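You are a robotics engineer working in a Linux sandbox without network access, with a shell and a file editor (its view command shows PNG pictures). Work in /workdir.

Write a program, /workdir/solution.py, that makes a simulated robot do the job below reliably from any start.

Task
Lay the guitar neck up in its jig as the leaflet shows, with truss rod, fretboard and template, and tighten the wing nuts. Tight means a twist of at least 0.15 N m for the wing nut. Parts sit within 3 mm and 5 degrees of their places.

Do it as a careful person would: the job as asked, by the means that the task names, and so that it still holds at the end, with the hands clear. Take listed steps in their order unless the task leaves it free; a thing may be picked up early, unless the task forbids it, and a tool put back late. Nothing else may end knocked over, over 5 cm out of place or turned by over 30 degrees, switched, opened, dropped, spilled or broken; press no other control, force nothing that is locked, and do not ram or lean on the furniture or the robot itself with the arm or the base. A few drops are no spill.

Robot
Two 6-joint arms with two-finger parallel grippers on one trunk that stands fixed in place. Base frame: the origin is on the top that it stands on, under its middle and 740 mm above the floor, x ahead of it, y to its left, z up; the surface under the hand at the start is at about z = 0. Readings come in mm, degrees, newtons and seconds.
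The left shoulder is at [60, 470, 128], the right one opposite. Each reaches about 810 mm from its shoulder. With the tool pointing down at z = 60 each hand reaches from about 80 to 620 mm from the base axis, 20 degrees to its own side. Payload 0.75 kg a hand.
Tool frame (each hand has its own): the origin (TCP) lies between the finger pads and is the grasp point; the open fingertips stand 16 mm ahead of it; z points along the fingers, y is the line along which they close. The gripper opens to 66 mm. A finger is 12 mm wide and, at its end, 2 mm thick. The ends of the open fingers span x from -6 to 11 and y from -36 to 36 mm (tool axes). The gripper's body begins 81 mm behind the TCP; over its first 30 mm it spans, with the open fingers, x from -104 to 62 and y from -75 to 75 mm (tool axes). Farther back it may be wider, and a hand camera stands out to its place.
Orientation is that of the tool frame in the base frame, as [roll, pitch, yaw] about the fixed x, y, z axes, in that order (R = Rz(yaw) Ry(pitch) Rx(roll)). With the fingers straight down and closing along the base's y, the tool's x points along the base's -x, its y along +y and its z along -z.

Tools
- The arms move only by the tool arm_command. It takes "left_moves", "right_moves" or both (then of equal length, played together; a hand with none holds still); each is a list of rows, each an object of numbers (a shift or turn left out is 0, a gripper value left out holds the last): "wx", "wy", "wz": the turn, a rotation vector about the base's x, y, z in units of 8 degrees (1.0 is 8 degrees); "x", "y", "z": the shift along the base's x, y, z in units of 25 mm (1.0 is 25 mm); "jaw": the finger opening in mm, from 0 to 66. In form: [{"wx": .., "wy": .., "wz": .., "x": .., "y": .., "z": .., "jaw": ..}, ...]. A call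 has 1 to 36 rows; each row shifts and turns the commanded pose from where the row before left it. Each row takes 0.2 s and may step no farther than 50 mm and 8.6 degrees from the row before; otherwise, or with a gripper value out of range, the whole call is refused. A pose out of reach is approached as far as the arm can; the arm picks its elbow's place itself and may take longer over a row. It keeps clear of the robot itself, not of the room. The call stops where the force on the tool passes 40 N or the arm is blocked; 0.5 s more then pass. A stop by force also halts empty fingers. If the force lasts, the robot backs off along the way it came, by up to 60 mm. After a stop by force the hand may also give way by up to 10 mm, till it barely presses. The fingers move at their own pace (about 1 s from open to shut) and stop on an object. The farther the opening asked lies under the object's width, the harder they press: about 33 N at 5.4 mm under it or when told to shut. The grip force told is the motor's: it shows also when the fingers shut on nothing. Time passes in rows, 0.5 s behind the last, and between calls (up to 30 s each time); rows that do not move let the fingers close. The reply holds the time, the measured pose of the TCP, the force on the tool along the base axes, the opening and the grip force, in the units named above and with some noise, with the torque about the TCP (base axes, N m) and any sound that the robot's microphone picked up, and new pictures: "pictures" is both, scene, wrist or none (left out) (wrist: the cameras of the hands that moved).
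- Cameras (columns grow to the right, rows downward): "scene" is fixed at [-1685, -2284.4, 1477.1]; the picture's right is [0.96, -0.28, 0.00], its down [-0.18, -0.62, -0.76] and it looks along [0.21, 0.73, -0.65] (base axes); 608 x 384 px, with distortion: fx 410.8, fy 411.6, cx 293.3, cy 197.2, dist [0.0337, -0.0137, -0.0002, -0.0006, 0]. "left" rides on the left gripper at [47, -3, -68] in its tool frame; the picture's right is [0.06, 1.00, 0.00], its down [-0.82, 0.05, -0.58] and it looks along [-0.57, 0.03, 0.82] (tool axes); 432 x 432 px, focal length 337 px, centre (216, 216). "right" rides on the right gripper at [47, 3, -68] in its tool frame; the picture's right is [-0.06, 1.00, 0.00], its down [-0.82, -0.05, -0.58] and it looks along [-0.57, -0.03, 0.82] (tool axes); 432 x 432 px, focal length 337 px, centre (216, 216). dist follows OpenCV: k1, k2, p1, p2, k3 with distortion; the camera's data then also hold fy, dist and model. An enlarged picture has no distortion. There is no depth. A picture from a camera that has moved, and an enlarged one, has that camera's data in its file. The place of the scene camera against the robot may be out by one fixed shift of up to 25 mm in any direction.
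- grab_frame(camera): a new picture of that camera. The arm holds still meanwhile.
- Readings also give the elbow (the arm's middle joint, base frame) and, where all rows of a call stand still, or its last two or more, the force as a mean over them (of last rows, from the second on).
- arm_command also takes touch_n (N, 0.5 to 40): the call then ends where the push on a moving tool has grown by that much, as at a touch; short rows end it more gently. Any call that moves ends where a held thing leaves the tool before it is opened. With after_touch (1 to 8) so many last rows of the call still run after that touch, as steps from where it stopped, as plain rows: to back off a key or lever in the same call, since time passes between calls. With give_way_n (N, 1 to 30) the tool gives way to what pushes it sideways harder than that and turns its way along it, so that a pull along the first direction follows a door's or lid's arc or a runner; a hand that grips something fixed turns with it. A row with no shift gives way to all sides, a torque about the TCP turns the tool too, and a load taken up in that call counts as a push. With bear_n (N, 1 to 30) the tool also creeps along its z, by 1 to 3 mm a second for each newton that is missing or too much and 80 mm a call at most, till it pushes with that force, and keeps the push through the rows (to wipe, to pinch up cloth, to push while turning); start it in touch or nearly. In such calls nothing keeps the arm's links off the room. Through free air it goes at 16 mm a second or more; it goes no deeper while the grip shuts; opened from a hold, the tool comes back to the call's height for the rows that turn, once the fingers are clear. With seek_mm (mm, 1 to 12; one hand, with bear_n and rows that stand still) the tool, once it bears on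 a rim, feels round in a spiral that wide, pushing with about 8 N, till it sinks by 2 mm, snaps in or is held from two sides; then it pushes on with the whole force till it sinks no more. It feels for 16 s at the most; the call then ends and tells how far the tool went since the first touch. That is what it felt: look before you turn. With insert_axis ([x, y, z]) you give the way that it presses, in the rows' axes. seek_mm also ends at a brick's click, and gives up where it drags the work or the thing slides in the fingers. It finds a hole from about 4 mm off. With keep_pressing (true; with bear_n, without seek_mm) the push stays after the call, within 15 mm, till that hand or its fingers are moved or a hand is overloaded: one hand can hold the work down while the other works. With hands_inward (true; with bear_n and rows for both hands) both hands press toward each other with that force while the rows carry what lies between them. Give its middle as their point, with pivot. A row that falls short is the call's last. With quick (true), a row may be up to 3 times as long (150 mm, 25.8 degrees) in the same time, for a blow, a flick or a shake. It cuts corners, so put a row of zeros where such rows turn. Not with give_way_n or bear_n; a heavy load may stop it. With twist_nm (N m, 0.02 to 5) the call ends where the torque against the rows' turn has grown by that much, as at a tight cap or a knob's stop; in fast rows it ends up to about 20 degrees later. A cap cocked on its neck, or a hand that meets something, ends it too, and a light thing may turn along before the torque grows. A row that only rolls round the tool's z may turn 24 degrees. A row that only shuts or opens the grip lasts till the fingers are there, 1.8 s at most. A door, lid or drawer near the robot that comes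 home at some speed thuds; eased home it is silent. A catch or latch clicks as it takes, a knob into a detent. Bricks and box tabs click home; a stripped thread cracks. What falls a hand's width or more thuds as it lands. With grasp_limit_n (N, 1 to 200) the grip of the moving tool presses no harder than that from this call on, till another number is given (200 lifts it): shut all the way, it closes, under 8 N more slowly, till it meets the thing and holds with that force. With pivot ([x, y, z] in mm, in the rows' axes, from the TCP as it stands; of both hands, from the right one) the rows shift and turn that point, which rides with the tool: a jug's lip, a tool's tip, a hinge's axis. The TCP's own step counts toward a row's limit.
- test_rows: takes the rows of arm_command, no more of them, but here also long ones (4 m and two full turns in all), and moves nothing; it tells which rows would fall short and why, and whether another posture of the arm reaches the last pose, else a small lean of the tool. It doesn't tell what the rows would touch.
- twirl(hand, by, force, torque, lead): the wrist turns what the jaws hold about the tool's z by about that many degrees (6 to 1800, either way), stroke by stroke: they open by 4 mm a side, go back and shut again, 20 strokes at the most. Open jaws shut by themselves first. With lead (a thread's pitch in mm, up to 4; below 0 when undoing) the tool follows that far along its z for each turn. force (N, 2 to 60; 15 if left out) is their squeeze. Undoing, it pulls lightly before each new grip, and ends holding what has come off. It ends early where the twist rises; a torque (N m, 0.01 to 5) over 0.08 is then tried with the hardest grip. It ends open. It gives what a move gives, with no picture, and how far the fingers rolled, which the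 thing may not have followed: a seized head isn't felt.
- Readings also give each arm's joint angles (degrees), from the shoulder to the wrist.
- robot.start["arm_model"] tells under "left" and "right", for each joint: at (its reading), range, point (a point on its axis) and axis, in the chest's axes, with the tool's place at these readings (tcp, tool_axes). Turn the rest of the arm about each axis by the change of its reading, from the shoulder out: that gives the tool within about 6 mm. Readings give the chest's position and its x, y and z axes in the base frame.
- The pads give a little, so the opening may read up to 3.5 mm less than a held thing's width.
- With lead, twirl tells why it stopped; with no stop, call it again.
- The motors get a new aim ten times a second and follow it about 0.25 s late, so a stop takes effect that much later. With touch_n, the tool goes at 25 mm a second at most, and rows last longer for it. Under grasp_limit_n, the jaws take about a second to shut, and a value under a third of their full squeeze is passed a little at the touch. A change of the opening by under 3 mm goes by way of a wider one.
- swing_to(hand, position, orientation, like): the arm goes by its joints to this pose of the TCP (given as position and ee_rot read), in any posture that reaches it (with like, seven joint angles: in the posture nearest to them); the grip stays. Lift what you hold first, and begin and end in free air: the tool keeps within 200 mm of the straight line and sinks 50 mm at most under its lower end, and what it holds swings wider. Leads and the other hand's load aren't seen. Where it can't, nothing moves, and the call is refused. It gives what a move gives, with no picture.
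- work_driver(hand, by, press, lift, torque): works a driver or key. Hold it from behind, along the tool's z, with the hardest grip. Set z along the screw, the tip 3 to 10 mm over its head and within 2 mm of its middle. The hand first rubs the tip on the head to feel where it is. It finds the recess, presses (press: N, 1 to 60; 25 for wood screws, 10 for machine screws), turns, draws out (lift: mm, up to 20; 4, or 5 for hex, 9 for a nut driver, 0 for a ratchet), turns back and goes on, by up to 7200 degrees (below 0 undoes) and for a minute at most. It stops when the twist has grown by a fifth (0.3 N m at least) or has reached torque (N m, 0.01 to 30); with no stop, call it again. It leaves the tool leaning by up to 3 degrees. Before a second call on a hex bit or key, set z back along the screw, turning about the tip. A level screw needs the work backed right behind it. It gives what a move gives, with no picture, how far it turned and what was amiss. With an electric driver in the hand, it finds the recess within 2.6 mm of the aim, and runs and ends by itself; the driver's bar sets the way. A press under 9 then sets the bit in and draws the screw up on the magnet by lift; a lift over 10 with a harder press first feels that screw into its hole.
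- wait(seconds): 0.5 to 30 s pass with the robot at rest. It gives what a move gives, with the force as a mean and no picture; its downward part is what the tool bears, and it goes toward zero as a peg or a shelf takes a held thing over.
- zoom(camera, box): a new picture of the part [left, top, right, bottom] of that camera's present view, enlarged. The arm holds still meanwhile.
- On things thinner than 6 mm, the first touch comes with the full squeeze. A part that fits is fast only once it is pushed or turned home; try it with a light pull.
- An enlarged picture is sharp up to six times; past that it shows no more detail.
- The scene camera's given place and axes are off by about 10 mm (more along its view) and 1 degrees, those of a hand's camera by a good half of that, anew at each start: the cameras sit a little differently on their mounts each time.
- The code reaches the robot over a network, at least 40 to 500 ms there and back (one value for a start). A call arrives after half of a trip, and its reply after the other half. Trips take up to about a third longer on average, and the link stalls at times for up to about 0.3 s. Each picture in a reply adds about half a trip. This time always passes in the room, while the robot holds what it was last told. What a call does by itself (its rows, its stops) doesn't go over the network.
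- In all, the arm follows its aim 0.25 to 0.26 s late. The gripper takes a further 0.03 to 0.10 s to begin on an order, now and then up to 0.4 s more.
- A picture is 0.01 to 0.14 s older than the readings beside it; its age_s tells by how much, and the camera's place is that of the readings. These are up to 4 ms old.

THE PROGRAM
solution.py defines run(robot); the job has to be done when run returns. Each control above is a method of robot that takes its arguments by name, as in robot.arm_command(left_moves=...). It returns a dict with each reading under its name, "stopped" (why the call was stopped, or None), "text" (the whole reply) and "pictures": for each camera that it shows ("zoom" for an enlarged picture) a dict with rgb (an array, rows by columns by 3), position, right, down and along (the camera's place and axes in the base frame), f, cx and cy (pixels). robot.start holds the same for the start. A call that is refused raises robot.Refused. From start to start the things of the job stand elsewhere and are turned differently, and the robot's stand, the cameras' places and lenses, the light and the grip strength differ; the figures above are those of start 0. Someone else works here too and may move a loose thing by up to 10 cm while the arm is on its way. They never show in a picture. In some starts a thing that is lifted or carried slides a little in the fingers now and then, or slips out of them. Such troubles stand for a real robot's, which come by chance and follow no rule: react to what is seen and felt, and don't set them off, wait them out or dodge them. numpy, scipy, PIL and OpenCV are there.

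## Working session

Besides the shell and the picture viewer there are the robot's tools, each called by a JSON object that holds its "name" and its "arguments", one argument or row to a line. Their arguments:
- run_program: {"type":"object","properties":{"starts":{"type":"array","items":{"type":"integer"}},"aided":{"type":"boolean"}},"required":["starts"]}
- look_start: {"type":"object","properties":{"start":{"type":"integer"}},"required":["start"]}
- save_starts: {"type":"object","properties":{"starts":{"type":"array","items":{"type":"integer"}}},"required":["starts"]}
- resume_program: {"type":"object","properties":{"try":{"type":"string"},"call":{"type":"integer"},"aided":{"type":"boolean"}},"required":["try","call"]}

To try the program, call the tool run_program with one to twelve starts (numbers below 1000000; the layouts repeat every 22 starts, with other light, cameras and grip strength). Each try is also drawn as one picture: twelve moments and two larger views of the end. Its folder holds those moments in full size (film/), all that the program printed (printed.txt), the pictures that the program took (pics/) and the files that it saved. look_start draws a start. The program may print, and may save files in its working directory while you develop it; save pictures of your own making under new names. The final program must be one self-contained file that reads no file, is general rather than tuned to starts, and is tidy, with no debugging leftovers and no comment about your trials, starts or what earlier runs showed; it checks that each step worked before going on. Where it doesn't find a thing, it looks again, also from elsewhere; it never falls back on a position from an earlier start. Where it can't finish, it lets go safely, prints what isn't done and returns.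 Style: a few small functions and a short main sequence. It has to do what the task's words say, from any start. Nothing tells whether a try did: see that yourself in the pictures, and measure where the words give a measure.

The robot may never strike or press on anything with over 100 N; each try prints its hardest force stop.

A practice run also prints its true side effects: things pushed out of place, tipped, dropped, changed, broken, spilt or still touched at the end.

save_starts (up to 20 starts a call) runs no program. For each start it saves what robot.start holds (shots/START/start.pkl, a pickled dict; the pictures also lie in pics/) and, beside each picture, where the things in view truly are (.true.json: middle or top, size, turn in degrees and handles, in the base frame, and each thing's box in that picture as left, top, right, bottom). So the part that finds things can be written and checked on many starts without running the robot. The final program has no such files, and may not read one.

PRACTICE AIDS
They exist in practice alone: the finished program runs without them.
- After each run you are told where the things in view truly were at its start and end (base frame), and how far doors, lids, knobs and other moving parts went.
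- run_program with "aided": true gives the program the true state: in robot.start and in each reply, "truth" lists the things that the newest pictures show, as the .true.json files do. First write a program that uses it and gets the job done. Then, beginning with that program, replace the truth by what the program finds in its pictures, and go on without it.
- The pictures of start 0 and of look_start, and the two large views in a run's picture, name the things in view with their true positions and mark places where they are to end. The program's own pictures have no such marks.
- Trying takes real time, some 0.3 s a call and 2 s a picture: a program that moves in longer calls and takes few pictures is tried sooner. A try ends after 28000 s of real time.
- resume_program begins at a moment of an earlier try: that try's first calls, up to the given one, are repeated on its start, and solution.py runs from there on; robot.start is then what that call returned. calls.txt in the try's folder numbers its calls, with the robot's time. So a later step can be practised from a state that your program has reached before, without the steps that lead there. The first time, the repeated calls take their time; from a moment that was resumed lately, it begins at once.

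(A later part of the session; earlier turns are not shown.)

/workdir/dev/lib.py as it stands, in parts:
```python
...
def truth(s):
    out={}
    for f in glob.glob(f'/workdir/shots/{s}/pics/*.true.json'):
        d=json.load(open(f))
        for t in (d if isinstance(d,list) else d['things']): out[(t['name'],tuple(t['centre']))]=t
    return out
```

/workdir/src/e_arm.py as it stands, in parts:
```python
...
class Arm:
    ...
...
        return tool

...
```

```bash
cd /workdir && cat src/e_arm.py src/f_find.py
```

```text
# ---------------------------------------------------------------- moving an arm

REACH = 598                                           # shoulder to wrist, with the elbow still a little bent
CLEAR = 150                                           # at this height a hand and its load clear all on the bench
RUN_UP = np.array([1.2, 2.2, 1.8, 1.5, -1.5, 2])      # degrees of travel that take up the friction of each joint
LAG = np.array([-.28, .25, .05, -.18, .15, -.27])     # usual degrees from aim to reading after such a run-up
BODY = np.array(list(product((-104, -20, 62), (-75, 0, 75), [-81])))
FREE_VIEW = 22                                        # degrees from the tool's z at which the fingers hide least


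def row_between(start, end):
    twist = twist_to(end, start)
    return dict(zip(('x', 'y', 'z', 'wx', 'wy', 'wz'), np.r_[twist[:3] / 25, np.degrees(twist[3:]) / 8].tolist()))


class Arm:
    """An arm with its gripper and camera. It takes true poses; aim holds the joint angles told to the motors."""

    def __init__(self, robot, world, hand):
        self.robot, self.world, self.hand, self.chain = robot, world, hand, world.chains[hand]
        self.shoulder, self.aim, self.lag, self.bench = self.chain.points[1], self.chain.home, LAG, None
        tool = self.read(robot.start)
        self.camera_shift = robot.start['pictures'][hand]['position'] - (tool @ given_mount(hand))[:3, 3]

    @property
    def tool(self):
        return self.world[self.hand]

    def read(self, reply):
        tool = pose(reply[f'{self.hand}_position'], rot('xyz', reply[f'{self.hand}_ee_rot']))
        self.world.follow(self.hand, self.chain.inverse(tool, np.array(reply[f'{self.hand}_joint angles'])[JOINTS])[0])
        self.opening, self.stopped = reply[f'{self.hand}_width'], reply.get('stopped')
        return tool

    def joints_for(self, T, seed=None):
        return self.chain.inverse(T, seed)[0] - self.world.offsets(self.hand) - self.lag

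    def strain(self, T):
        """How awkward a pose is; infinite where it is out of reach."""
        stretch = norm(apply(T, [0, 0, -200]) - self.shoulder)
        if stretch > REACH or norm(apply(T, BODY)[:, :2] - self.shoulder[:2], axis=1).min() < 72:
            return np.inf
        roll = abs((self.chain.guess(T)[5] + 180) % 360 - 180)
        return max(0, stretch - 520) / 40 + max(0, roll - 110) / 20

    def reaches(self, T):
        q, miss = self.chain.inverse(T)
        return self.strain(T) < np.inf and miss < .1 and abs(q[5]) < 163 and 15 < q[4] < 120

    def overhead(self, T):
        """The pose lifted clear of the bench, and drawn toward the shoulder if it would be out of reach."""
        T = raised(T, max(0, CLEAR - T[2, 3]))
        wrist = apply(T, [0, 0, -200]) - self.shoulder
        return flat(*wrist[:2] * min(0, np.sqrt(REACH ** 2 - wrist[2] ** 2) / norm(wrist[:2]) - 1), 0) @ T

    def rows_to(self, start, end, step=48, turn=8.4):
        """How many rows lie between two aims, at that many mm and degrees a row."""
        twist = twist_to(self.chain.forward(end)[0], self.chain.forward(start)[0])
        return max(norm(twist[:3]) / step, np.degrees(norm(twist[3:])) / turn) + 1e-6

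    def send(self, aims, jaw=None, **options):
        """Plays a row for each aim, or more where one would be too long. Tells whether all of them ran."""
        aims = np.vstack([np.linspace(a, b, 2 + int(self.rows_to(a, b)))[1:] for a, b in zip([self.aim, *aims], aims)])
        for batch in np.array_split(aims, -(-len(aims) // 36)):
            poses = [self.chain.forward(q)[0] for q in [self.aim, *batch]]
            rows = [row_between(*pair) for pair in zip(poses, poses[1:])]
            if jaw is not None:
                rows[0]['jaw'] = jaw
            self.read(self.robot.arm_command(**{f'{self.hand}_moves': rows}, **options))
            self.aim = batch[-1]
            if self.stopped or 'bear_n' in options:
                self.aim = self.world.joints[self.hand] - self.lag
                break
        return not self.stopped

    def glide(self, path, step=45, turn=8, **options):
        """Eases along a path of aims, by at most step mm and turn degrees a row."""
        path = np.vstack([self.aim] + [np.linspace(a, b, 2 + int(abs(b - a).max() / 3))[1:]
                                       for a, b in zip([self.aim, *path], path)])
        length = np.cumsum([0] + [self.rows_to(a, b, step, turn) for a, b in zip(path, path[1:])])
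        count = np.arange(1, int(length[-1] + 1.7) + 2)
        marks = np.cumsum(np.minimum(np.minimum(count, count[::-1]), 2.5))
        marks *= length[-1] / marks[-1]
        return self.send(np.transpose([np.interp(marks, length, joint) for joint in path.T]), **options)

    def straight(self, start, end, seed):
        """Aims along the straight line between two poses."""
        twist, aims = twist_to(end, start), [seed]
        for share in np.linspace(0, 1, 2 + int(norm(twist[:3]) / 20))[1:]:
            aims.append(self.joints_for(moved(start, twist * share), aims[-1]))
        return aims[1:]

    def shift(self, T, **options):
        return self.glide(self.straight(self.tool, T, self.aim), **options)

    def nudge(self, twist, **options):
        """Moves the aim by a twist, wherever the tool is."""
        T = self.chain.forward(self.aim)[0]
        steps = np.linspace(0, 1, 2 + int(norm(twist[:3]) / 10))[1:]
        return self.glide([self.chain.inverse(moved(T, np.multiply(twist, s)), self.aim)[0] for s in steps], **options)

    def lower(self, depth, step=5, **options):
        return self.nudge([0, 0, -depth, 0, 0, 0], step=step, **options)

    def swing(self, T):
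        """Goes quickly to a pose in free air."""
        q = self.joints_for(T)
        aim = self.chain.forward(q)[0]
        try:
            self.read(self.robot.swing_to(
                hand=self.hand, position=aim[:3, 3].tolist(), like=np.insert(q, 2, 0).tolist(),
                orientation=Rotation.from_matrix(aim[:3, :3]).as_euler('xyz', degrees=True).tolist()))
        except self.robot.Refused:
            return self.glide([q])
        self.aim = self.world.joints[self.hand] - self.lag if self.stopped else q
        return not self.stopped

    def rise(self, **options):
        return self.tool[2, 3] > CLEAR - 10 or self.shift(self.overhead(self.tool), **options)

    def travel(self, T):
        """Up, over and down to a pose."""
        return self.rise() and self.swing(self.overhead(T)) and (T[2, 3] >= CLEAR or self.shift(T))

    def settle(self, T, tolerance, radius=0, tries=4):
        """Comes to a pose by the same run-up again and again, until all within radius of the tool is that near."""
        for attempt in range(tries):
            q = self.joints_for(T, self.aim)
            if not self.send([q - RUN_UP * share for share in (1, 1, .66, .33, 0)]):
                return False
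            self.lag = self.lag + (self.world.joints[self.hand] - q - self.lag) * max(.5, 1 - .3 * attempt)
            miss = twist_to(T, self.tool)
            if np.hypot(norm(miss[:2]), miss[5] * radius) < tolerance:
                break
        return True

    def set_jaw(self, opening):
        self.send([self.aim] * 2, jaw=opening)

    def viewpoint(self, point, distance, avoid=None):
        """A pose from which the camera sees a point, with the tool well away from another point."""
        yaw = np.degrees(np.arctan2(*(point - self.shoulder)[1::-1]))
        sight = given_mount(self.hand)[:3, 3] + distance * rot('y', -FREE_VIEW)[:, 2]
        for slant in range(4, 65, 6):
            turn = rot('yz', [FREE_VIEW - slant, yaw]) @ DOWN[:3, :3]
            T = pose(point - turn @ sight, turn)
            if T[2, 3] >= CLEAR and self.reaches(T) and (avoid is None or norm(T[:2, 3] - avoid[:2]) > 260):
                return T

    def park(self):
        spot = flat(270, 400 * SIDE[self.hand], 220) @ DOWN
        if norm(self.tool[:3, 3] - spot[:3, 3]) > 30:
            self.travel(spot)

    def shoot(self, point=None, radius=0):
        """A picture's data; with a point, an enlarged picture of what lies within radius of it."""
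        if point is None:
            return self.robot.grab_frame(camera=self.hand)['pictures'][self.hand]
        whole = self.robot.start['pictures'][self.hand]
        seen, size = apply(inv(self.world[self.hand, 'camera']), point), len(whole['rgb'])
        half = int(np.clip(radius * whole['f'] / seen[2], size / 12, size / 2))
        centre = np.int32(np.clip(seen[:2] / seen[2] * whole['f'] + size / 2, half, size - half))
        return self.robot.zoom(camera=self.hand, box=np.r_[centre - half, centre + half].tolist())['pictures']['zoom']

    def develop(self, data):
        axes = Rotation.from_matrix(np.transpose([data['right'], data['down'], data['along']])).as_matrix()
        tool = pose(data['position'] - self.camera_shift, axes) @ inv(given_mount(self.hand))
        joints = self.chain.inverse(tool, self.world.joints[self.hand])[0]
        return Picture(data, self.hand, joints, self.opening, self.bench)

    def look(self, point=None, radius=0):
        """Learns from a new picture. Gives, for each part that should show, the share of its edges found."""
        return self.world.see(self.develop(self.shoot(point, radius)))
# ---------------------------------------------------------------- finding the parts

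BARS, NUTS, PINS = ([f'{kind} {k}' for k in range(count)] for kind, count in (('bar', 2), ('nut', 4), ('pin', 2)))
LOOSE = ['neck', 'board', 'rod', 'template', 'block', *BARS, *NUTS]
LEAST_SCORE = dict(jig=.2, neck=.5, rod=.6, board=.5, template=.28, bar=.42, block=.35, nut=.65, pin=.6)
LIES_AT = dict(rod=REST_TOP, board=REST_TOP, template=REST_TOP)
BENCH = (50, -600, 690, 680)
# x, y, z, yaw and pitch of the left hand for pictures that cover its half of the bench
SURVEY = [(290, 145, 250, -29, 18), (428, 276, 224, -6, 19), (479, 584, 343, -90, 16), (269, 477, 305, 108, 29),
          (169, 174, 366, 89, 32)]
SECOND_SURVEY = [(370, 145, 312, -154, 21), (395, 585, 279, -20, 21), (471, 320, 373, 142, 33),
                 (236, 445, 294, 98, 28), (112, 148, 323, -4, 12)]


def survey(arms, views):
    """Pictures of the whole bench."""
    pictures = []
    for arm in arms:
        side, shots = SIDE[arm.hand], []
        for x, y, z, yaw, pitch in views:
            arm.travel(pose([x, y * side, z], rot('yz', [pitch, yaw * side])) @ DOWN)
            shots.append(arm.shoot())
        arm.park()
        if arm.bench is None:
            arm.bench = bench_colour([shot['rgb'] for shot in shots])
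        pictures += [arm.develop(shot) for shot in shots]
    return pictures


def covers(world, part, point, margin):
    """Whether a point lies over a part's outline."""
    corners = SHAPES[kind_of(part)].edges[:, :2]
    inside = apply(inv(world[part]), point)[:2]
    return (inside > corners.min(0) - margin).all() and (inside < corners.max(0) + margin).all()


def locate(world, pictures, part, area=BENCH):
    """Searches the pictures for a part that lies on the bench, and enters it if its edges bear that out."""
    kind = kind_of(part)
    views = [(picture, world.camera_of(picture)) for picture in pictures]
    others = [other for other in world.parts() if other != part and other not in PINS]
    for score, T in search(views, SHAPES[kind], LIES_AT.get(kind, 0), area):
        if score < LEAST_SCORE[kind]:
            break
        if any(covers(world, other, T[:3, 3], 4) for other in others) or norm(abs(T[:2, 3]) - [60, 470]) < 105:
            continue
        before = world.snapshot()
        doubt = dict(jig=(20, 3), nut=(6, 15)).get(kind, (6, 4))
        world.put(part, T, spread([doubt[0], doubt[0], .1], [.03, .03, doubt[1]]))
        shares = [world.see(picture, [part])[part] or 0 for picture in pictures]
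        for hand, joints in before[-1].items():
            world.follow(hand, joints)
        if max(shares) > GOOD:
            return True
        world.restore(before)
    return False


def find_all(world, arms):
    for views in (SURVEY, SECOND_SURVEY):
        pictures = survey(arms, views)
        for picture in pictures[::3]:
            world.match(picture, picture.hand, picture.fingers, [])
        for part in ['jig', *LOOSE]:
            if part not in world.parts() and not locate(world, pictures, part) and part == 'jig':
                break
        missing = [part for part in ['jig', *LOOSE] if part not in world.parts()]
        if not missing:
            break
    else:
        raise Trouble(f'not found: {", ".join(missing)}')
    for pin, y in zip(PINS, (22, -22)):
        world.put(pin, flat(0, y, BLOCK_THICK / 2), spread(.3, .5), 'block')
```

```bash
cd /workdir && cat src/g_take.py src/h_place.py dev/dbg.py dev/x1.py
```

```text
# ---------------------------------------------------------------- taking a part

FINGER_TIP = 16.5
Grip = namedtuple('Grip', 'x y height yaw slack width opening top')    # height of the fingertips; slack along them
GRIPS = dict(
    neck=Grip(9, 0, 3, 0, 16, 51.3, 66, NECK_THICK), rod=Grip(0, 0, 4, 0, 0, 5.8, 24, 9),
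    board=Grip(0, 0, .8, 0, 0, 49.5, 66, BOARD_THICK), template=Grip(0, 1.5, .8, 4, 0, 54, 66, BOARD_THICK),
    bar=Grip(0, 0, 4, 90, 16, 24, 42, BAR_THICK), block=Grip(0, 0, 4, 90, 0, 32, 54, 35),
    pin=Grip(0, 0, 17, 0, 0, 6, 24, PIN_LENGTH), nut=Grip(0, 0, 2.5, 0, 0, 14.2, 34, 18))
RADIUS = dict(neck=330, rod=214, board=210, template=65, bar=46, block=45, pin=0, nut=0)
Plan = namedtuple('Plan', 'arm grip leaning target')


def grips(kind, upright):
    """Ways to hold a part: cost, the tool's pose against it, and that pose leaning to reach farther."""
    grip = GRIPS[kind]
    slides, spins = np.unique(np.linspace(-grip.slack, grip.slack, 5)), range(0, 360, 30 if kind == 'pin' else 180)
    for slide, spin, tilt, lean in product(slides, spins, [0] if upright else range(-30, 31, 10), (0, -6, 6, -12, 12)):
        place = flat(grip.x, grip.y, grip.height + abs(tilt) / 15, grip.yaw) @ flat(slide, 0, 0, spin)
        tool, leaning = (place @ pose([0, 0, 0], rot('xy', [angle, tilt])) @ DOWN @ flat(0, 0, -FINGER_TIP)
                         for angle in (0, lean))
        if not lean or RADIUS[kind] < 50 and kind != 'pin':
            yield abs(slide) / 10 + abs(tilt) / 5 + abs(lean) / 1.5, tool, raised(leaning, abs(lean) / 5)


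def clashes(world, part, tool):
    """Whether the open fingers would come near another part."""
    points = np.vstack([apply(world[other], SHAPES[kind_of(other)].edges[:, :3])
                        for other in world.parts() if other != part and world.parent[other] != part])
    points = apply(inv(tool), points[points[:, 2] > apply(tool, [0, 0, FINGER_TIP])[2] + 1])
    solids = finger_shape(GRIPS[kind_of(part)].opening).solids
    return any((points @ planes[:, :3].T + planes[:, 3]).max(1).min(initial=9) < 4.5 for planes in solids)


def plan(world, arms, part, targets, upright=False):
    """The easiest way for one arm to bring a part to one of the targets, or None."""
    options, source = [], world[part]
    for arm, (cost, grip, leaning) in product(arms, grips(kind_of(part), upright)):
        cost += arm.strain(raised(source @ leaning, 45))
        if cost < np.inf:
            options += [(cost + arm.strain(raised(target @ grip, 40)), Plan(arm, grip, leaning, target))
                        for target in targets]
    options = sorted((option for option in options if option[0] < np.inf), key=lambda option: option[0])
    reachable = (way for _, way in options if way.arm.reaches(source @ way.leaning)
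                 and way.arm.reaches(way.target @ way.grip))
    best = None
    for way in islice(reachable, 40):
        if not clashes(world, part, source @ way.leaning) and not clashes(world, part, way.target @ way.grip):
            return way
        best = best or way
    return best


def clear_the_way(arms, arm):
    for other in arms:
        if other is not arm:
            other.park()


def is_there(world, arm, part, shift, turn):
    """Looks whether a part lies about where it should, and learns just where."""
    part = 'block' if world.parent[part] == 'block' else part
    world.loosen(part, spread([shift, shift, .2], [.1, .1, turn]))
    return (arm.look()[part] or 0) > GOOD


def holds(arm, part):
    return -5 < arm.opening - GRIPS[kind_of(part)].width < 5


def take(world, way, part):
    """Grips a part and lifts it a little. Tells whether that worked."""
    arm, kind = way.arm, kind_of(part)
    grip = GRIPS[kind]
    if not arm.travel(arm.overhead(world[part] @ way.leaning)) or not is_there(world, arm, part, 4, 3):
        return False
    arm.shift(raised(world[part] @ way.leaning, 45), jaw=grip.opening)
    if not is_there(world, arm, part, 1.5, 1.5):
        return False
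    tool = world[part] @ way.leaning
    if not arm.settle(raised(tool, grip.top - grip.height + 5), .8, min(RADIUS[kind], 60)):
        return False
    arm.lower(arm.tool[2, 3] - tool[2, 3])
    world.attach(part, arm.hand)
    arm.set_jaw(0)
    if not holds(arm, part):
        return False
    world.loosen(part, spread([.5, 4, .5], [8, 1.5, 4]))
    loose = 8 if kind in ('nut', 'template') else .4
    world.assume(part, arm.hand, inv(way.grip), spread([99, .4, 99], [.8, 99, loose]))
    arm.lower(-40, step=12)
    return holds(arm, part)
# ---------------------------------------------------------------- putting a part in its place

Seat = namedtuple('Seat', 'base pose depth')       # depth: from the first touch down to the place
CLAMP_HEIGHT = JIG_TOP + NECK_THICK + BOARD_THICK
# The neck's direction, and where its middle has to be then to pass the mast and the left arm's base.
TURNING = np.array([(-90, 240, 20), (-55, 220, 30), (-30, 190, 110), (0, 185, 190), (25, 195, 260), (37, 245, 305),
                    (45, 270, 295), (55, 290, 220), (90, 285, 140)])


def turning_path(arm, start, end):
    """Aims that carry the neck round, end for end."""
    aims, last, side = [arm.joints_for(start)], arm.joints_for(end), SIDE[arm.hand]
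    way = np.sign(yaw_of(arm.chain.forward((aims[0] + last) / 2)[0] @ inv(start)))
    for direction in np.linspace(-90, 90, 25) * way:
        T = flat(0, 0, 0, direction - 90 * way) @ end
        x, y = (np.interp(direction * side, TURNING[:, 0], column) for column in TURNING.T[1:])
        T[:2, 3] = x, y * side
        aims.append(arm.joints_for(T, aims[-1]))
    return aims + [last]


def holding(world, part, T):
    """The tool's pose that puts the held part at T."""
    return T @ inv(world.value[part])


def recheck(world, arm, part, shift, turn):
    """Looks how a part sits in the fingers."""
    world.loosen(part, spread([shift, shift / 4, shift], [turn / 3, turn, turn / 3]))
    return arm.look()[part]


def bring(world, arm, part, T):
    """Carries the held part to a pose. A long part goes slowly and is kept level."""
    if RADIUS[kind_of(part)] < 100:
        return arm.travel(holding(world, part, T))
    recheck(world, arm, part, 1, 2)
    now, end = world[part], holding(world, part, T)
    start, over = (arm.overhead(X) for X in (holding(world, part, flat(*now[:3, 3], yaw_of(now))), end))
    turned = abs(yaw_of(inv(now) @ T)) > 90
    path = arm.straight(arm.tool, start, arm.aim)
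    path += turning_path(arm, start, over) if turned else [arm.joints_for(over)]
    return arm.glide(path + arm.straight(over, end, path[-1]), step=25, turn=5)


def watch_end(world, arms, arm, part):
    """Brings the free hand's camera to the near end of a long part. Gives that arm and the point it sees."""
    helper, radius = next(other for other in arms if other is not arm), RADIUS[kind_of(part)]
    ends = apply(world[part], [(radius - 20, 0, 0), (20 - radius, 0, 0)])
    point = ends[norm(ends - helper.shoulder, axis=1).argmin()]
    view = helper.viewpoint(point, 300, avoid=arm.tool[:3, 3]) if radius > 100 else None
    if view is not None and helper.travel(view):
        helper.look()
        return helper, point
    return None, None


def feel_round(arm, radius):
    """Rubs the held part round in a widening spiral, so that it drops in where it fits."""
    T, aims = arm.chain.forward(arm.aim)[0], []
    for k, width in enumerate(np.r_[np.linspace(2, 6.5, 32), 4, 2, 0]):
        x, y, yaw = width * np.array([np.cos(k * .7), np.sin(k * .7), np.sin(k * .43) * (radius > 0) / max(radius, 150)])
        aims.append(arm.chain.inverse(moved(T, np.array([x, y, 0, 0, 0, yaw])), arm.aim)[0])
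    arm.send(aims)


def insert(world, arm, part, place, depth):
    """Lowers the held part into its place. Tells whether it went all the way."""
    def height():
        return world[part][2, 3] - place[2, 3]

    aimed, entered = max(depth - 7, -3), depth - min(4, depth / 2)
    arm.lower(height() - aimed, step=3)
    if height() > entered:
        feel_round(arm, RADIUS[kind_of(part)])
        if height() > entered:
            return False
    arm.lower(aimed + 3)
    if height() > 1.5:
        feel_round(arm, RADIUS[kind_of(part)])
    return height() < 2


def line_up(world, arms, arm, part, seat):
    """Brings the held part just over its place."""
    def over(gap):
        return holding(world, part, raised(world[seat.base] @ seat.pose, seat.depth + gap))

    radius = RADIUS[kind_of(part)]
    recheck(world, arm, part, 1.5, 2)
    helper, point = watch_end(world, arms, arm, part)
    arm.settle(over(5), 2, radius)
    recheck(world, arm, part, .3, .2)
    if helper:
        helper.look(point, 80)
    elif radius < 50:
        arm.look(world[part][:3, 3], 30 + radius)
    return arm.settle(over(3), .45, radius, tries=6)


def let_go(world, arm, part):
    world.attach(part, None)
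    arm.set_jaw(GRIPS[kind_of(part)].opening)
    arm.lower(-60, step=20)
    arm.set_jaw(66)
# ================================================================ development only
import pickle, time, traceback, os, sys
np.set_printoptions(precision=2, suppress=True, linewidth=200)
cv2.setNumThreads(1)
LOG = dict(n=0, t=0, pics=0)
def say(*a): print(f"[{LOG['n']} {LOG['t']:.0f}s]", *a, flush=True)
def deg(d): return np.r_[d[:3], np.degrees(d[3:])]
def short(T): return f'({T[0,3]:.1f},{T[1,3]:.1f},{T[2,3]:.1f} yaw {yaw_of(T):.2f} tilt {tilt_of(T):.2f})'
class Spy:
    def __init__(s, robot): s.robot, s.start, s.Refused = robot, robot.start, robot.Refused; s.last = robot.start
    def __getattr__(s, name):
        def call(**k):
            try: r = getattr(s.robot, name)(**k)
            except s.robot.Refused as e: LOG['n'] += 1; say('REFUSED', name, str(e)[:200]); raise
            LOG['n'] += 1; LOG['t'] = r.get('time', LOG['t'])
            if 'left_position' in r: s.last = r
            extra = [l for l in r.get('text', '').split('\n') if l and not l.startswith(('time', 'left_', 'right_', 'left joints', 'right joints', 'chest', 'truth'))] if name not in ('grab_frame', 'zoom') else []
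            if r.get('stopped') or extra: say('NOTE', name, r.get('stopped'), ' / '.join(extra)[:300])
            return r
        return call
def overlay(w, pic, z=1., text=''):
    im = cv2.resize(pic.rgb, None, fx=z, fy=z, interpolation=cv2.INTER_CUBIC)
    for n in w.parts() + [pic.hand]:
        sh = pic.fingers if n in SIDE else SHAPES[kind_of(n)]
        px, nm, sl, col, dk = visible_edges(pic, sh, w.relative(n, (pic.hand, 'camera'))[0], [] if n in SIDE else w.solids(pic, n))
        if not len(px): continue
        m, o, _ = find_edges(pic, px, nm, col, dk, 3); ok = ((m > .15) & (abs(o) < 1.5)).any(1)
        for u, g in zip(px, ok): cv2.circle(im, tuple(np.int32(u * z * 8 - 4)), 6, (0, 255, 0) if g else (255, 0, 255), -1, cv2.LINE_AA, 3)
    im = np.ascontiguousarray(im[::-1, ::-1]); cv2.putText(im, text, (3, 12), 0, .42, (255, 255, 0), 1); return im
def wrap(owner, name, after):
    old = owner[name] if isinstance(owner, dict) else getattr(owner, name)
    def new(*a, **k):
        r = old(*a, **k); after(r, *a, **k); return r
    if isinstance(owner, dict): owner[name] = new
    else: setattr(owner, name, new)
def _develop(p, arm, data): p.rgb = data['rgb']; p.raw = (data, arm.opening, arm.bench)
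wrap(Arm, 'develop', _develop)
def _look(arm, point=None, radius=0):
    p = arm.develop(arm.shoot(point, radius)); w = arm.world; snap = w.snapshot(); r = w.see(p)
    os.makedirs('looks', exist_ok=True)
    pickle.dump((snap, p.raw, p.hand, p.joints), open(f"looks/{LOG['n']:04d}.pkl", 'wb'))
    cv2.imwrite(f"looks/{LOG['n']:04d}.jpg", overlay(w, p, 1.25, f"{LOG['n']} {arm.hand}")[..., ::-1])
    held = [f'{n} in hand moved {deg(twist_to(w.value[n], snap[0][n]))}' for n in w.parts() if w.parent[n] in SIDE]
    say('look', arm.hand, ' '.join(f'{n}:{v:.2f}' for n, v in r.items() if v is not None), *held)
    return r
Arm.look = _look
def _settle(r, arm, T, *a, **k): say('settle', arm.hand, deg(twist_to(T, arm.tool)), 'lag', arm.lag)
wrap(Arm, 'settle', _settle)
def state(arm):
    l = arm.robot.last; h = arm.hand
    return f"tool {arm.tool[:3,3]} give {deg(twist_to(arm.chain.forward(arm.world.joints[h] - arm.lag)[0], arm.chain.forward(arm.aim)[0]))} F {l[h+'_wrist_force']} M {l[h+'_moment']} w {arm.opening}"
wrap(Arm, 'lower', lambda r, arm, d, **k: say(f'lower {d:.1f}', state(arm)))
wrap(Arm, 'set_jaw', lambda r, arm, o: say(f'jaw {o}', state(arm)))
G = globals()
wrap(G, 'feel_round', lambda r, arm, *a: say('felt', state(arm)))
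wrap(G, 'search', lambda r, *a: say('search', ' '.join(f'{s:.2f}:{T[0,3]:.0f},{T[1,3]:.0f},{yaw_of(T):.0f}' for s, T in r[:6])))
wrap(G, 'survey', lambda r, *a: pickle.dump([(p.raw, p.hand, p.joints) for p in r] + [a[0][0].robot.start], open(f"survey_{LOG['n']}.pkl", 'wb')))
wrap(G, 'locate', lambda r, w, p, part, *a: say('locate', part, r and short(w[part])))
wrap(G, 'plan', lambda r, w, arms, part, *a, **k: say('plan', part, short(w[part]), r and (r.arm.hand, short(r.leaning @ DOWN), short(r.target))))
wrap(G, 'take', lambda r, w, way, part: say('TAKE', part, r))
wrap(G, 'insert', lambda r, w, arm, part, place, depth: say('INSERT', part, r, deg(twist_to(w[part], place))))
def checkpoint(world, arms, tag):
    pickle.dump((world.snapshot(), arms[0].robot.start, [{k: v for k, v in a.__dict__.items() if k not in ('robot', 'world', 'chain')} for a in arms], dict(LOG)), open(f"cp_{LOG['n']}.pkl", 'wb'))
    say('CHECKPOINT', tag, f'cpu {time.process_time():.0f}')
def begin(robot, resume=None):
    robot = Spy(robot)
    if resume: snap, robot.start, states, log = pickle.load(open(resume, 'rb')); LOG.update(log)
    chains = {hand: Chain(robot.start, hand) for hand in SIDE}
    world = World(chains, {hand: chains[hand].home for hand in SIDE}); arms = [Arm(robot, world, hand) for hand in SIDE]
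    if resume:
        world.restore(snap)
        for a, s in zip(arms, states): a.__dict__.update(s)
    return world, arms
def fit_in(world, arms, part, seat, spins=(0,)):
    targets = [world[seat.base] @ seat.pose @ flat(0, 0, 0, s) for s in spins]
    way = plan(world, arms, part, targets)
    if not way: return False
    arm = way.arm; clear_the_way(arms, arm)
    seat = seat._replace(pose=inv(world[seat.base]) @ way.target)
    if not take(world, way, part):
        arm.set_jaw(GRIPS[kind_of(part)].opening); world.attach(part, None); arm.rise(); return False
    bring(world, arm, part, raised(world[seat.base] @ seat.pose, seat.depth + 25))
    for attempt in range(2):
        line_up(world, arms, arm, part, seat)
        ok = insert(world, arm, part, world[seat.base] @ seat.pose, seat.depth)
        recheck(world, arm, part, 1, 1); say('held at', deg(twist_to(world.relative(part, seat.base)[0], seat.pose)))
        if ok or attempt: break
        arm.lower(-30)
    let_go(world, arm, part); world.attach(part, seat.base); world.loosen(part, spread([1, 1, 3], [1, .5, .3]))
    arm.look(); arm.rise(); arm.look(); say('PLACED', part, deg(twist_to(world.value[part], seat.pose)))
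    checkpoint(world, arms, part)
def run(robot):
    world, arms = begin(robot)
    try:
        find_all(world, arms); checkpoint(world, arms, 'survey')
        fit_in(world, arms, 'neck', Seat('jig', flat(NECK_X, 0, JIG_TOP), 10))
        fit_in(world, arms, 'rod', Seat('neck', flat(-92.9, 0, NECK_THICK - 4), 4))
        fit_in(world, arms, 'pin 0', Seat('neck', flat(*PIN_HOLES[1], NECK_THICK - 14), 14), range(0, 360, 30))
        fit_in(world, arms, 'template', Seat('neck', flat(TEMPLATE_X, 0, HEAD_THICK), 10))
    except Exception: traceback.print_exc()
```

View /workdir/pics/a.png

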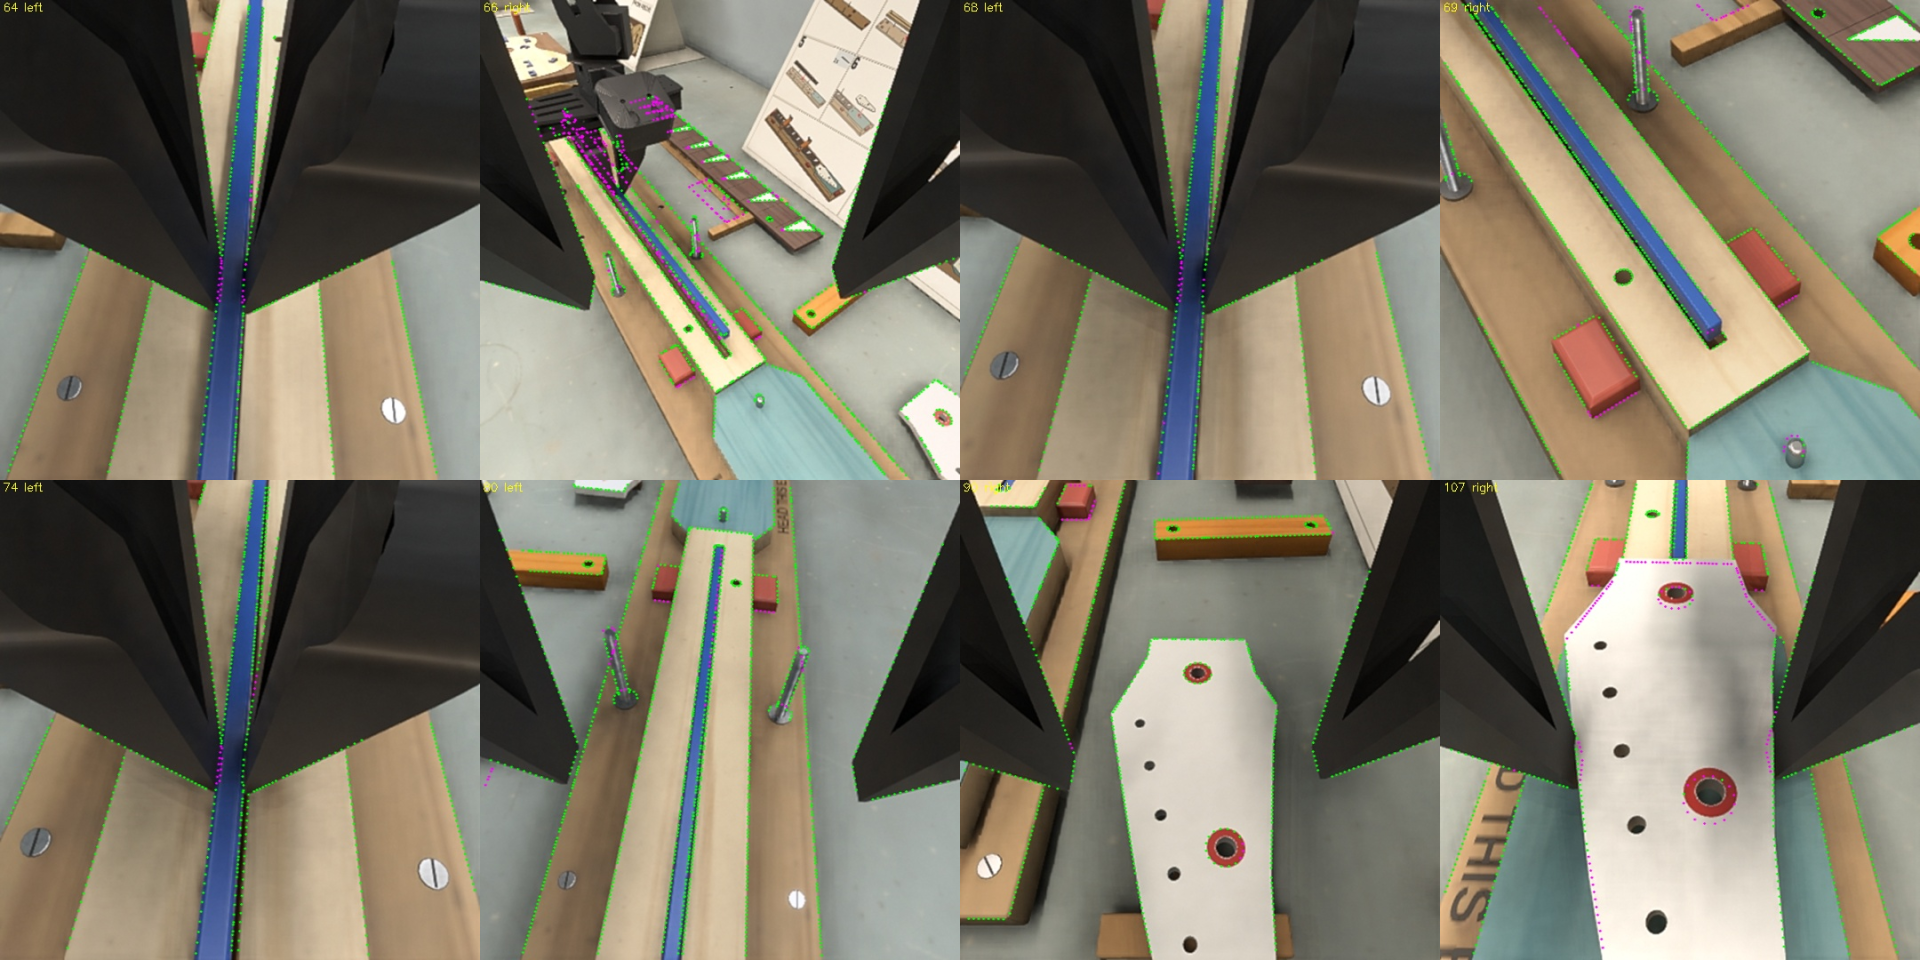

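```bash
cd /workdir && ls runs/012* runs/012*/* | head -60 && cat dev/lib.py lk.py ed.py dev/fake.py
```

```text
runs/012_start0/calls.txt
runs/012_start0/cp_121.pkl
runs/012_start0/cp_22.pkl
runs/012_start0/cp_49.pkl
runs/012_start0/cp_80.pkl
runs/012_start0/film.png
runs/012_start0/printed.txt
runs/012_start0/solution.py
runs/012_start0/survey_22.pkl
runs/012_start2/calls.txt
runs/012_start2/cp_145.pkl
runs/012_start2/cp_172.pkl
runs/012_start2/cp_22.pkl
runs/012_start2/cp_56.pkl
runs/012_start2/cp_97.pkl
runs/012_start2/film.png
runs/012_start2/printed.txt
runs/012_start2/solution.py
runs/012_start2/survey_22.pkl
runs/012_start4/calls.txt
runs/012_start4/film.png
runs/012_start4/printed.txt
runs/012_start4/solution.py
runs/012_start4/survey_22.pkl
runs/012_start4/survey_44.pkl
runs/012_start8/calls.txt
runs/012_start8/cp_129.pkl
runs/012_start8/cp_174.pkl
runs/012_start8/cp_201.pkl
runs/012_start8/cp_44.pkl
runs/012_start8/cp_96.pkl
runs/012_start8/film.png
runs/012_start8/printed.txt
runs/012_start8/solution.py
runs/012_start8/survey_22.pkl
runs/012_start8/survey_44.pkl

runs/012_start0:
calls.txt
cp_121.pkl
cp_22.pkl
cp_49.pkl
cp_80.pkl
film
film.png
looks
pics
printed.txt
solution.py
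survey_22.pkl

runs/012_start0/film:
00_0s.png
01_12s.png
02_29s.png
03_66s.png
04_80s.png
05_95s.png
06_106s.png
07_129s.png
import glob,pickle,time,json,sys
for _f in sorted(glob.glob('/workdir/src/[a-y]_*.py')): exec(compile(open(_f).read(),_f,'exec'))
np.set_printoptions(precision=2,suppress=True,linewidth=200)
def save(name,im): cv2.imwrite('/workdir/pics/'+name,np.ascontiguousarray(im[...,::-1]))
def tile(ims,c):
    ims=list(ims)
    while len(ims)%c: ims.append(np.zeros_like(ims[0]))
    return np.vstack([np.hstack(ims[i:i+c]) for i in range(0,len(ims),c)])
def cam_pose(p): return pose(p['position'],Rotation.from_matrix(np.array([p['right'],p['down'],p['along']]).T).as_matrix())
def old(run):
    log=pickle.load(open(f'/workdir/runs/{run}/log.pkl','rb'));ch={h:Chain(log[0][2],h) for h in SIDE};raw=[]
    for i,(n,k,r) in enumerate(log):
        if 'left_position' in r: last=r
        for c,p in (r.get('pictures') or {}).items():
            h=k.get('camera') if c=='zoom' else c
            if h!='scene': raw.append((p,h,last,c=='zoom',i))
    bench={h:bench_colour([p['rgb'] for p,g,_,z,_ in raw if g==h and not z]) for h in SIDE};P=[]
    for p,h,r,z,i in raw:
        q=ch[h].inverse(cam_pose(p)@inv(given_mount(h)),np.array(r[h+'_joint angles'])[JOINTS])[0]
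        pic=Picture(p,h,q,r[h+'_width'],bench[h]);pic.rgb=p['rgb'];pic.zoom=z;pic.i=i;P.append(pic)
    return World(ch,{h:ch[h].home.copy() for h in SIDE}),P
def overlay(w,pic,z=1.,text='',parts=None):
    im=cv2.resize(pic.rgb,None,fx=z,fy=z,interpolation=cv2.INTER_CUBIC)
    for n in (parts or w.parts())+[pic.hand]:
        sh=pic.fingers if n in SIDE else SHAPES[kind_of(n)]
        px,nm,sl,col,dk=visible_edges(pic,sh,w.relative(n,(pic.hand,'camera'))[0],[] if n in SIDE else w.solids(pic,n))
        if not len(px): continue
        m,o,_=find_edges(pic,px,nm,col,dk,3);ok=((m>.15)&(abs(o)<1.5)).any(1)
        for u,g in zip(px,ok): cv2.circle(im,tuple(np.int32(u*z*8-4)),6,(0,255,0) if g else (255,0,255),-1,cv2.LINE_AA,3)
    im=np.ascontiguousarray(im[::-1,::-1]);cv2.putText(im,text,(3,12),0,.42,(255,255,0),1);return im
def truth(s):
    out={}
    for f in glob.glob(f'/workdir/shots/{s}/pics/*.true.json'):
        d=json.load(open(f))
        for t in (d if isinstance(d,list) else d['things']): out[(t['name'],tuple(t['centre']))]=t
    return out
import sys,cv2,glob,numpy as np
# lk.py run first last [columns] [size]
run=sys.argv[1];fs=sorted(glob.glob(f'/workdir/runs/{run}/looks/*.jpg'))
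if ',' in sys.argv[2]: want=set(map(int,sys.argv[2].strip(',').split(',')));fs=[f for f in fs if int(f[-8:-4]) in want];a=sys.argv[3:]
else: fs=[f for f in fs if int(sys.argv[2])<=int(f[-8:-4])<=int(sys.argv[3])];a=sys.argv[4:]
c=int(a[0]) if a else 4;z=int(a[1]) if len(a)>1 else 480
ims=[cv2.resize(cv2.imread(f),(z,z),interpolation=cv2.INTER_AREA) for f in fs]
while len(ims)%c: ims.append(ims[0]*0)
cv2.imwrite('/workdir/pics/a.png',np.vstack([np.hstack(ims[i:i+c]) for i in range(0,len(ims),c)]))
def sub(path,old,new,count=1):
    p='/workdir/'+path;s=open(p).read();assert old in s,(path,old[:60]);open(p,'w').write(s.replace(old,new) if count==0 else s.replace(old,new,count))
def block(path,start,end,new):
    p='/workdir/'+path;s=open(p).read();i=s.index(start);j=len(s) if end is None else s.index(end,i+1);open(p,'w').write(s[:i]+new+s[j:])
# dry run against a crude stand-in robot, only to catch coding errors before a real try
import runpy,pickle,sys,os,numpy as np
os.makedirs('/tmp/fake',exist_ok=True);os.chdir('/tmp/fake')
S=runpy.run_path('/workdir/solution.py');G=S['run'].__globals__;globals().update({k:v for k,v in G.items() if not k.startswith('__')})
class Refused(Exception): pass
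class Fake:
    Refused=Refused
    def __init__(s):
        s.start=pickle.load(open('/workdir/shots/0/start.pkl','rb'));s.ch={h:Chain(s.start,h) for h in SIDE};s.q={h:s.ch[h].home.copy() for h in SIDE};s.w={h:66 for h in SIDE};s.t=0;s.width=6
    def reply(s):
        r=dict(stopped=None,text='',time=s.t,pictures={})
        for h in SIDE:
            T=s.ch[h].forward(s.q[h])[0];r.update({h+'_position':T[:3,3],h+'_ee_rot':Rotation.from_matrix(T[:3,:3]).as_euler('xyz',degrees=True),h+'_joint angles':np.insert(s.q[h],2,0),h+'_width':s.w[h],h+'_wrist_force':[0,0,0],h+'_moment':[0,0,0]})
        return r
    def arm_command(s,**k):
        for h in SIDE:
            rows=k.get(h+'_moves',[]);assert len(rows)<=36
            for r in rows:
                d=np.array([r.get(a,0) for a in('x','y','z','wx','wy','wz')])*np.r_[[25]*3,[np.radians(8)]*3];m=3 if k.get('quick') else 1
                assert norm(d[:3])<50*m and np.degrees(norm(d[3:]))<8.6*m,d
                s.q[h],miss=s.ch[h].inverse(moved(s.ch[h].forward(s.q[h])[0],d),s.q[h]);s.t+=.2
                if miss>1 or abs(s.q[h][5])>175: print('FAKE miss',miss,s.q[h])
                if 'jaw' in r: s.w[h]=max(r['jaw'],s.width);s.t+=.5
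        s.t+=.8;return s.reply()
    def swing_to(s,hand,position,orientation,like): s.q[hand]=np.array(like)[JOINTS];s.t+=2;return s.reply()
    def grab_frame(s,camera,key=None):
        C=s.ch[camera].forward(s.q[camera])[0]@given_mount(camera);p=dict(s.start['pictures'][camera]);p.update(position=C[:3,3],right=C[:3,0],down=C[:3,1],along=C[:3,2]);s.t+=1;return dict(pictures={key or camera:p},text='')
    def zoom(s,camera,box): assert min(box)>=0 and max(box)<=432;return s.grab_frame(camera,'zoom')
R=Fake()
L={'0':dict(jig=(368,165,-90),neck=(237,136,-89),board=(536,351,-90),rod=(473,351,-90),template=(486,-149,-90),block=(378,-266,-69),bar0=(626,-204,58),bar1=(515,47,-86),nut0=(348,555,33),nut1=(402,608,105),nut2=(190,330,0),nut3=(75,620,40)),
'1':dict(jig=(368,-35,-90),neck=(145,-12,89),board=(536,150,-90),rod=(473,150,-90),template=(560,-380,-69),block=(233,-484,-100),bar0=(658,-300,155),bar1=(260,-146,178),nut0=(608,231,64),nut1=(185,500,105),nut2=(301,410,0),nut3=(75,620,40))}[sys.argv[1]]
def locate(w,p,part,*a,**k):
    if part not in w.parts(): x,y,a=L[part.replace(' ','')];w.put(part,flat(x,y,LIES_AT.get(part,0),a),spread(1,1))
    return True
G['locate']=locate;World.see=lambda s,p,parts=None:{n:1. for n in s.parts()};World.match=lambda *a:1.;G['overlay']=lambda *a:np.zeros((4,4,3),np.uint8)
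_t=G['take']
def take(w,way,part): R.width=GRIPS[kind_of(part)].width;return _t(w,way,part)
G['take']=take
S['run'](R)
```

```bash
cd /workdir && cat > dev/w1.py <<'E'
exec(open('/workdir/dev/lib.py').read())
for s in range(22):
    t=truth(s)
    print(s,' '.join(f"{k[0][:9]}({k[1][0]:.0f},{k[1][1]:.0f})" for k,v in sorted(t.items())))
E
python3 dev/w1.py; tail -c 1500 runs/012_start2/printed.txt; head -c 1500 runs/012_start2/calls.txt
```

```text
0 clamp bar(515,47) clamp bar(626,-204) drilled f(536,351) fretboard(511,351) leaflet(695,136) locating (358,-274) locating (399,-258) peghead t(486,-149) pin block(378,-266) routed ne(237,136) template (487,-148) truss rod(473,351)
1 clamp bar(506,-11) clamp bar(513,-65) drilled f(538,299) fretboard(513,300) leaflet(696,141) locating (373,-303) locating (417,-308) peghead t(497,-189) pin block(395,-306) routed ne(225,78) template (498,-188) truss rod(475,302)
2 clamp bar(514,-152) clamp bar(553,-213) drilled f(522,142) fretboard(497,142) leaflet(698,73) locating (388,-433) peghead t(495,-343) pin block(366,-433) routed ne(227,-75) truss rod(459,142) upper cro(368,505)
3 clamp bar(510,-55) clamp bar(514,-125) drilled f(537,226) fretboard(512,227) leaflet(692,72) peghead t(554,-281) pin block(320,-359) routed ne(174,-31) truss rod(474,230)
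4 clamp bar(460,-140) clamp bar(574,-353) drilled f(481,137) fretboard(456,136) leaflet(646,7) peghead t(459,-271) pin block(275,-469) routed ne(189,-27) template (460,-270) truss rod(418,136)
5 clamp bar(504,-66) clamp bar(511,-127) drilled f(530,243) fretboard(505,242) leaflet(696,55) peghead t(550,-289) pin block(390,-351) routed ne(192,-41) template (551,-288) truss rod(467,241)
6 clamp bar(505,34) clamp bar(520,-16) drilled f(518,322) fretboard(493,322) leaflet(699,166) locating (373,-242) peghead t(498,-146) pin block(353,-252) routed ne(182,-6) template (499,-145) truss rod(455,321)
7 clamp bar(510,-116) clamp bar(517,-70) drilled f(531,238) fretboard(506,237) leaflet(691,51) lower cro(368,655) peghead t(560,-280) pin block(233,-302) routed ne(215,145) truss rod(468,236) upper cro(368,605)
8 clamp bar(508,-162) clamp bar(513,-215) drilled f(524,127) fretboard(499,126) leaflet(697,-8) peghead t(568,-348) pin block(334,-463) routed ne(171,-18) truss rod(461,125)
9 clamp bar(507,-194) clamp bar(507,-117) drilled f(536,146) fretboard(512,147) leaflet(692,-30) peghead t(555,-386) pin block(340,-484) routed ne(151,-5) truss rod(474,150) wing nut(301,410) wing nut(341,455) wing nut(357,337) wing nut(481,437)
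10 clamp bar(495,-181) clamp bar(611,-349) drilled f(528,130) fretboard(503,128) leaflet(692,-30) peghead t(493,-363) pin block(298,-468) routed ne(236,-42) template (494,-362) truss rod(465,126)
11 clamp bar(506,-230) clamp bar(515,-162) drilled f(544,157) fretboard(519,157) leaflet(692,-30) locating (405,-450) peghead t(556,-362) pin block(384,-456) routed ne(231,-6) template (557,-361) truss rod(481,157)
12 clamp bar(489,-189) clamp bar(658,-300) drilled f(530,129) leaflet(691,770) locating (378,-461) lower cro(368,555) peghead t(502,-356) pin block(400,-463) routed ne(155,74) straight (518,520) template (503,-355) truss rod(467,125) ukulele e(448,1010) upper cro(368,505) wing nut(429,450)
13 clamp bar(509,-49) clamp bar(509,73) drilled f(537,343) fretboard(512,343) leaflet(507,-720) leaflet(694,188) peghead t(517,-189) pin block(361,-221) routed ne(178,5) string pa(318,-610) truss rod(474,344)
14 clamp bar(514,-68) clamp bar(589,-221) drilled f(521,228) fretboard(496,228) leaflet(692,70) peghead t(494,-303) pin block(323,-357) routed ne(182,24) truss rod(458,227)
15 clamp bar(519,-160) clamp bar(526,-98) drilled f(530,190) fretboard(505,189) leaflet(698,43) peghead t(532,-321) pin block(390,-431) routed ne(219,-86) template (532,-320) truss rod(467,189)
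16 clamp bar(523,-94) clamp bar(611,-248) drilled f(525,251) fretboard(500,250) leaflet(694,88) peghead t(507,-262) pin block(372,-353) routed ne(240,54) template (508,-261) truss rod(462,248)
17 clamp bar(260,-146) clamp bar(508,-157) drilled f(528,130) fretboard(503,130) leaflet(692,-30) peghead t(509,-342) pin block(335,-457) routed ne(145,-12) template (511,-341) truss rod(465,130) wing nut(608,231)
18 clamp bar(257,-12) clamp bar(515,-246) drilled f(538,138) fretboard(513,139) leaflet(692,-30) peghead t(546,-385) pin block(383,-442) routed ne(136,34) truss rod(475,140) upper cro(368,505)
19 clamp bar(463,-148) clamp bar(466,-227) drilled f(488,131) fretboard(463,132) leaflet(642,-23) peghead t(504,-382) pin block(295,-461) routed ne(155,-63) truss rod(425,133)
20 clamp bar(465,-262) clamp bar(476,-187) drilled f(481,87) fretboard(456,87) leaflet(646,-95) locating (348,-469) peghead t(481,-426) pin block(326,-471) routed ne(182,-113) template (481,-424) truss rod(418,87)
21 clamp bar(513,-265) clamp bar(513,-205) drilled f(523,56) fretboard(498,57) leaflet(684,-66) peghead t(542,-386) routed ne(239,-70) truss rod(460,59)
2 319s] settle right [-0.15  0.15  0.73 -0.07  0.22 -0.07] lag [-0.4   0.19  0.29 -0.14 -0.22 -0.49]
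[163 320s] lower 9.3 tool [ 364.17 -268.82   58.67] give [ 0.02  0.51  5.95  0.2  -0.19 -0.21] F [-2.6, -3.6, 15.3] M [0.04, 0.02, 0.01] w 51.9
[164 328s] felt tool [ 363.08 -269.66   50.87] give [-1.03 -0.37 -1.97 -0.31  0.19  0.1 ] F [-3.6, -3.1, 0.6] M [0.03, -0.17, -0.04] w 51.8
[165 330s] lower 6.0 tool [ 363.18 -269.65   50.67] give [-0.93 -0.37  3.83 -0.31  0.19  0.1 ] F [-4.0, -4.2, 11.6] M [-0.14, -0.11, -0.05] w 51.8
[165 330s] INSERT template True [-0.86 -0.47  0.93 -0.21 -0.01  0.21]
[166 330s] look right jig:0.64 neck:0.52 rod:0.80 template:0.18 template in hand moved [ 0.   -0.   -0.01 -0.01 -0.01 -0.  ]
[166 330s] held at [ 0.4  -0.73  0.81 -0.04 -0.17  0.24]
[167 332s] jaw 66 tool [ 362.3  -268.64   50.67] give [-1.73  0.53  3.73 -0.11  0.4   0.01] F [-4.9, -3.5, 13.7] M [-0.16, -0.2, -0.08] w 65.1
[168 334s] lower -60.0 tool [ 359.29 -269.8    95.51] give [ -5.23  -0.65 -11.39  -0.94   1.78   0.06] F [1.2, 0.6, -3.4] M [0.06, -0.01, 0.07] w 65.9
[169 335s] jaw 66 tool [ 359.09 -269.88   96.09] give [ -5.43  -0.75 -10.78  -0.84   1.68  -0.14] F [1.1, -0.1, -2.4] M [0.05, -0.08, 0.05] w 65.9
[170 335s] look right jig:0.60 neck:0.87 rod:0.66 board:0.87 template:0.91 pin 0:0.64
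[172 338s] look right jig:0.62 neck:0.78 rod:1.00 board:0.84 template:1.00 pin 0:0.68
[172 338s] PLACED template [ 0.54 -0.24  0.22  0.29  0.03 -0.19]
[172 338s] CHECKPOINT template cpu 89
1 1.2 s swing_to
2 1.4 s grab_frame
3 2.9 s swing_to
4 3.1 s grab_frame
5 5.7 s swing_to
6 5.9 s grab_frame
7 9.4 s swing_to
8 9.5 s grab_frame
9 12.3 s swing_to
10 12.5 s grab_frame
11 15.1 s swing_to
12 17.1 s swing_to
13 17.3 s grab_frame
14 18.8 s swing_to
15 19.1 s grab_frame
16 21.7 s swing_to
17 21.9 s grab_frame
18 25.3 s swing_to
19 25.5 s grab_frame
20 28.2 s swing_to
21 28.4 s grab_frame
22 31.1 s swing_to
23 62.9 s swing_to
24 63.1 s grab_frame
25 65.8 s arm_command
26 66.2 s grab_frame
27 69.0 s arm_command
28 71.1 s arm_command
29 72.9 s arm_command
30 74.8 s arm_command
31 75.0 s grab_frame
32 80.1 s arm_command
33 80.3 s grab_frame
34 83.1 s swing_to
35 83.3 s grab_frame
36 85.7 s arm_command
37 87.4 s arm_command
38 89.2 s arm_command
39 90.9 s arm_command
40 91.2 s grab_frame
41 92.1 s zoom
42 94.9 s arm_command
43 96.7 s arm_command
44 98.4 s arm_command
45 100.1 s arm_command
46 101.8 s arm_command
47 103.7 s arm_command
48 105.5 s arm_command
49 106.8 s arm_command
50 107.0 s grab_frame
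51 108.9 s arm_command
52 110.7 s arm_command
53 111.8 s arm_command
54 112.0 s grab_frame
55 114.2 s arm_command
56 114.4 s grab_frame
57 116.4 s arm_command
58 118.7 s swing_to
59 120.2 s swing_to
60 120.5 s grab_frame
61 123.3 s arm_command
62 123.5 s grab_frame
63 126.6 s arm_command
64 128.1 s arm_command
65 129.6 s arm_command
66 131.5 s arm_command
67 131.7 s grab_frame
68 136.4 s arm_command
69 136.6 s grab_frame
70 139.5 s swing_to
71 139.8 s grab_frame
72 142.6 s
```

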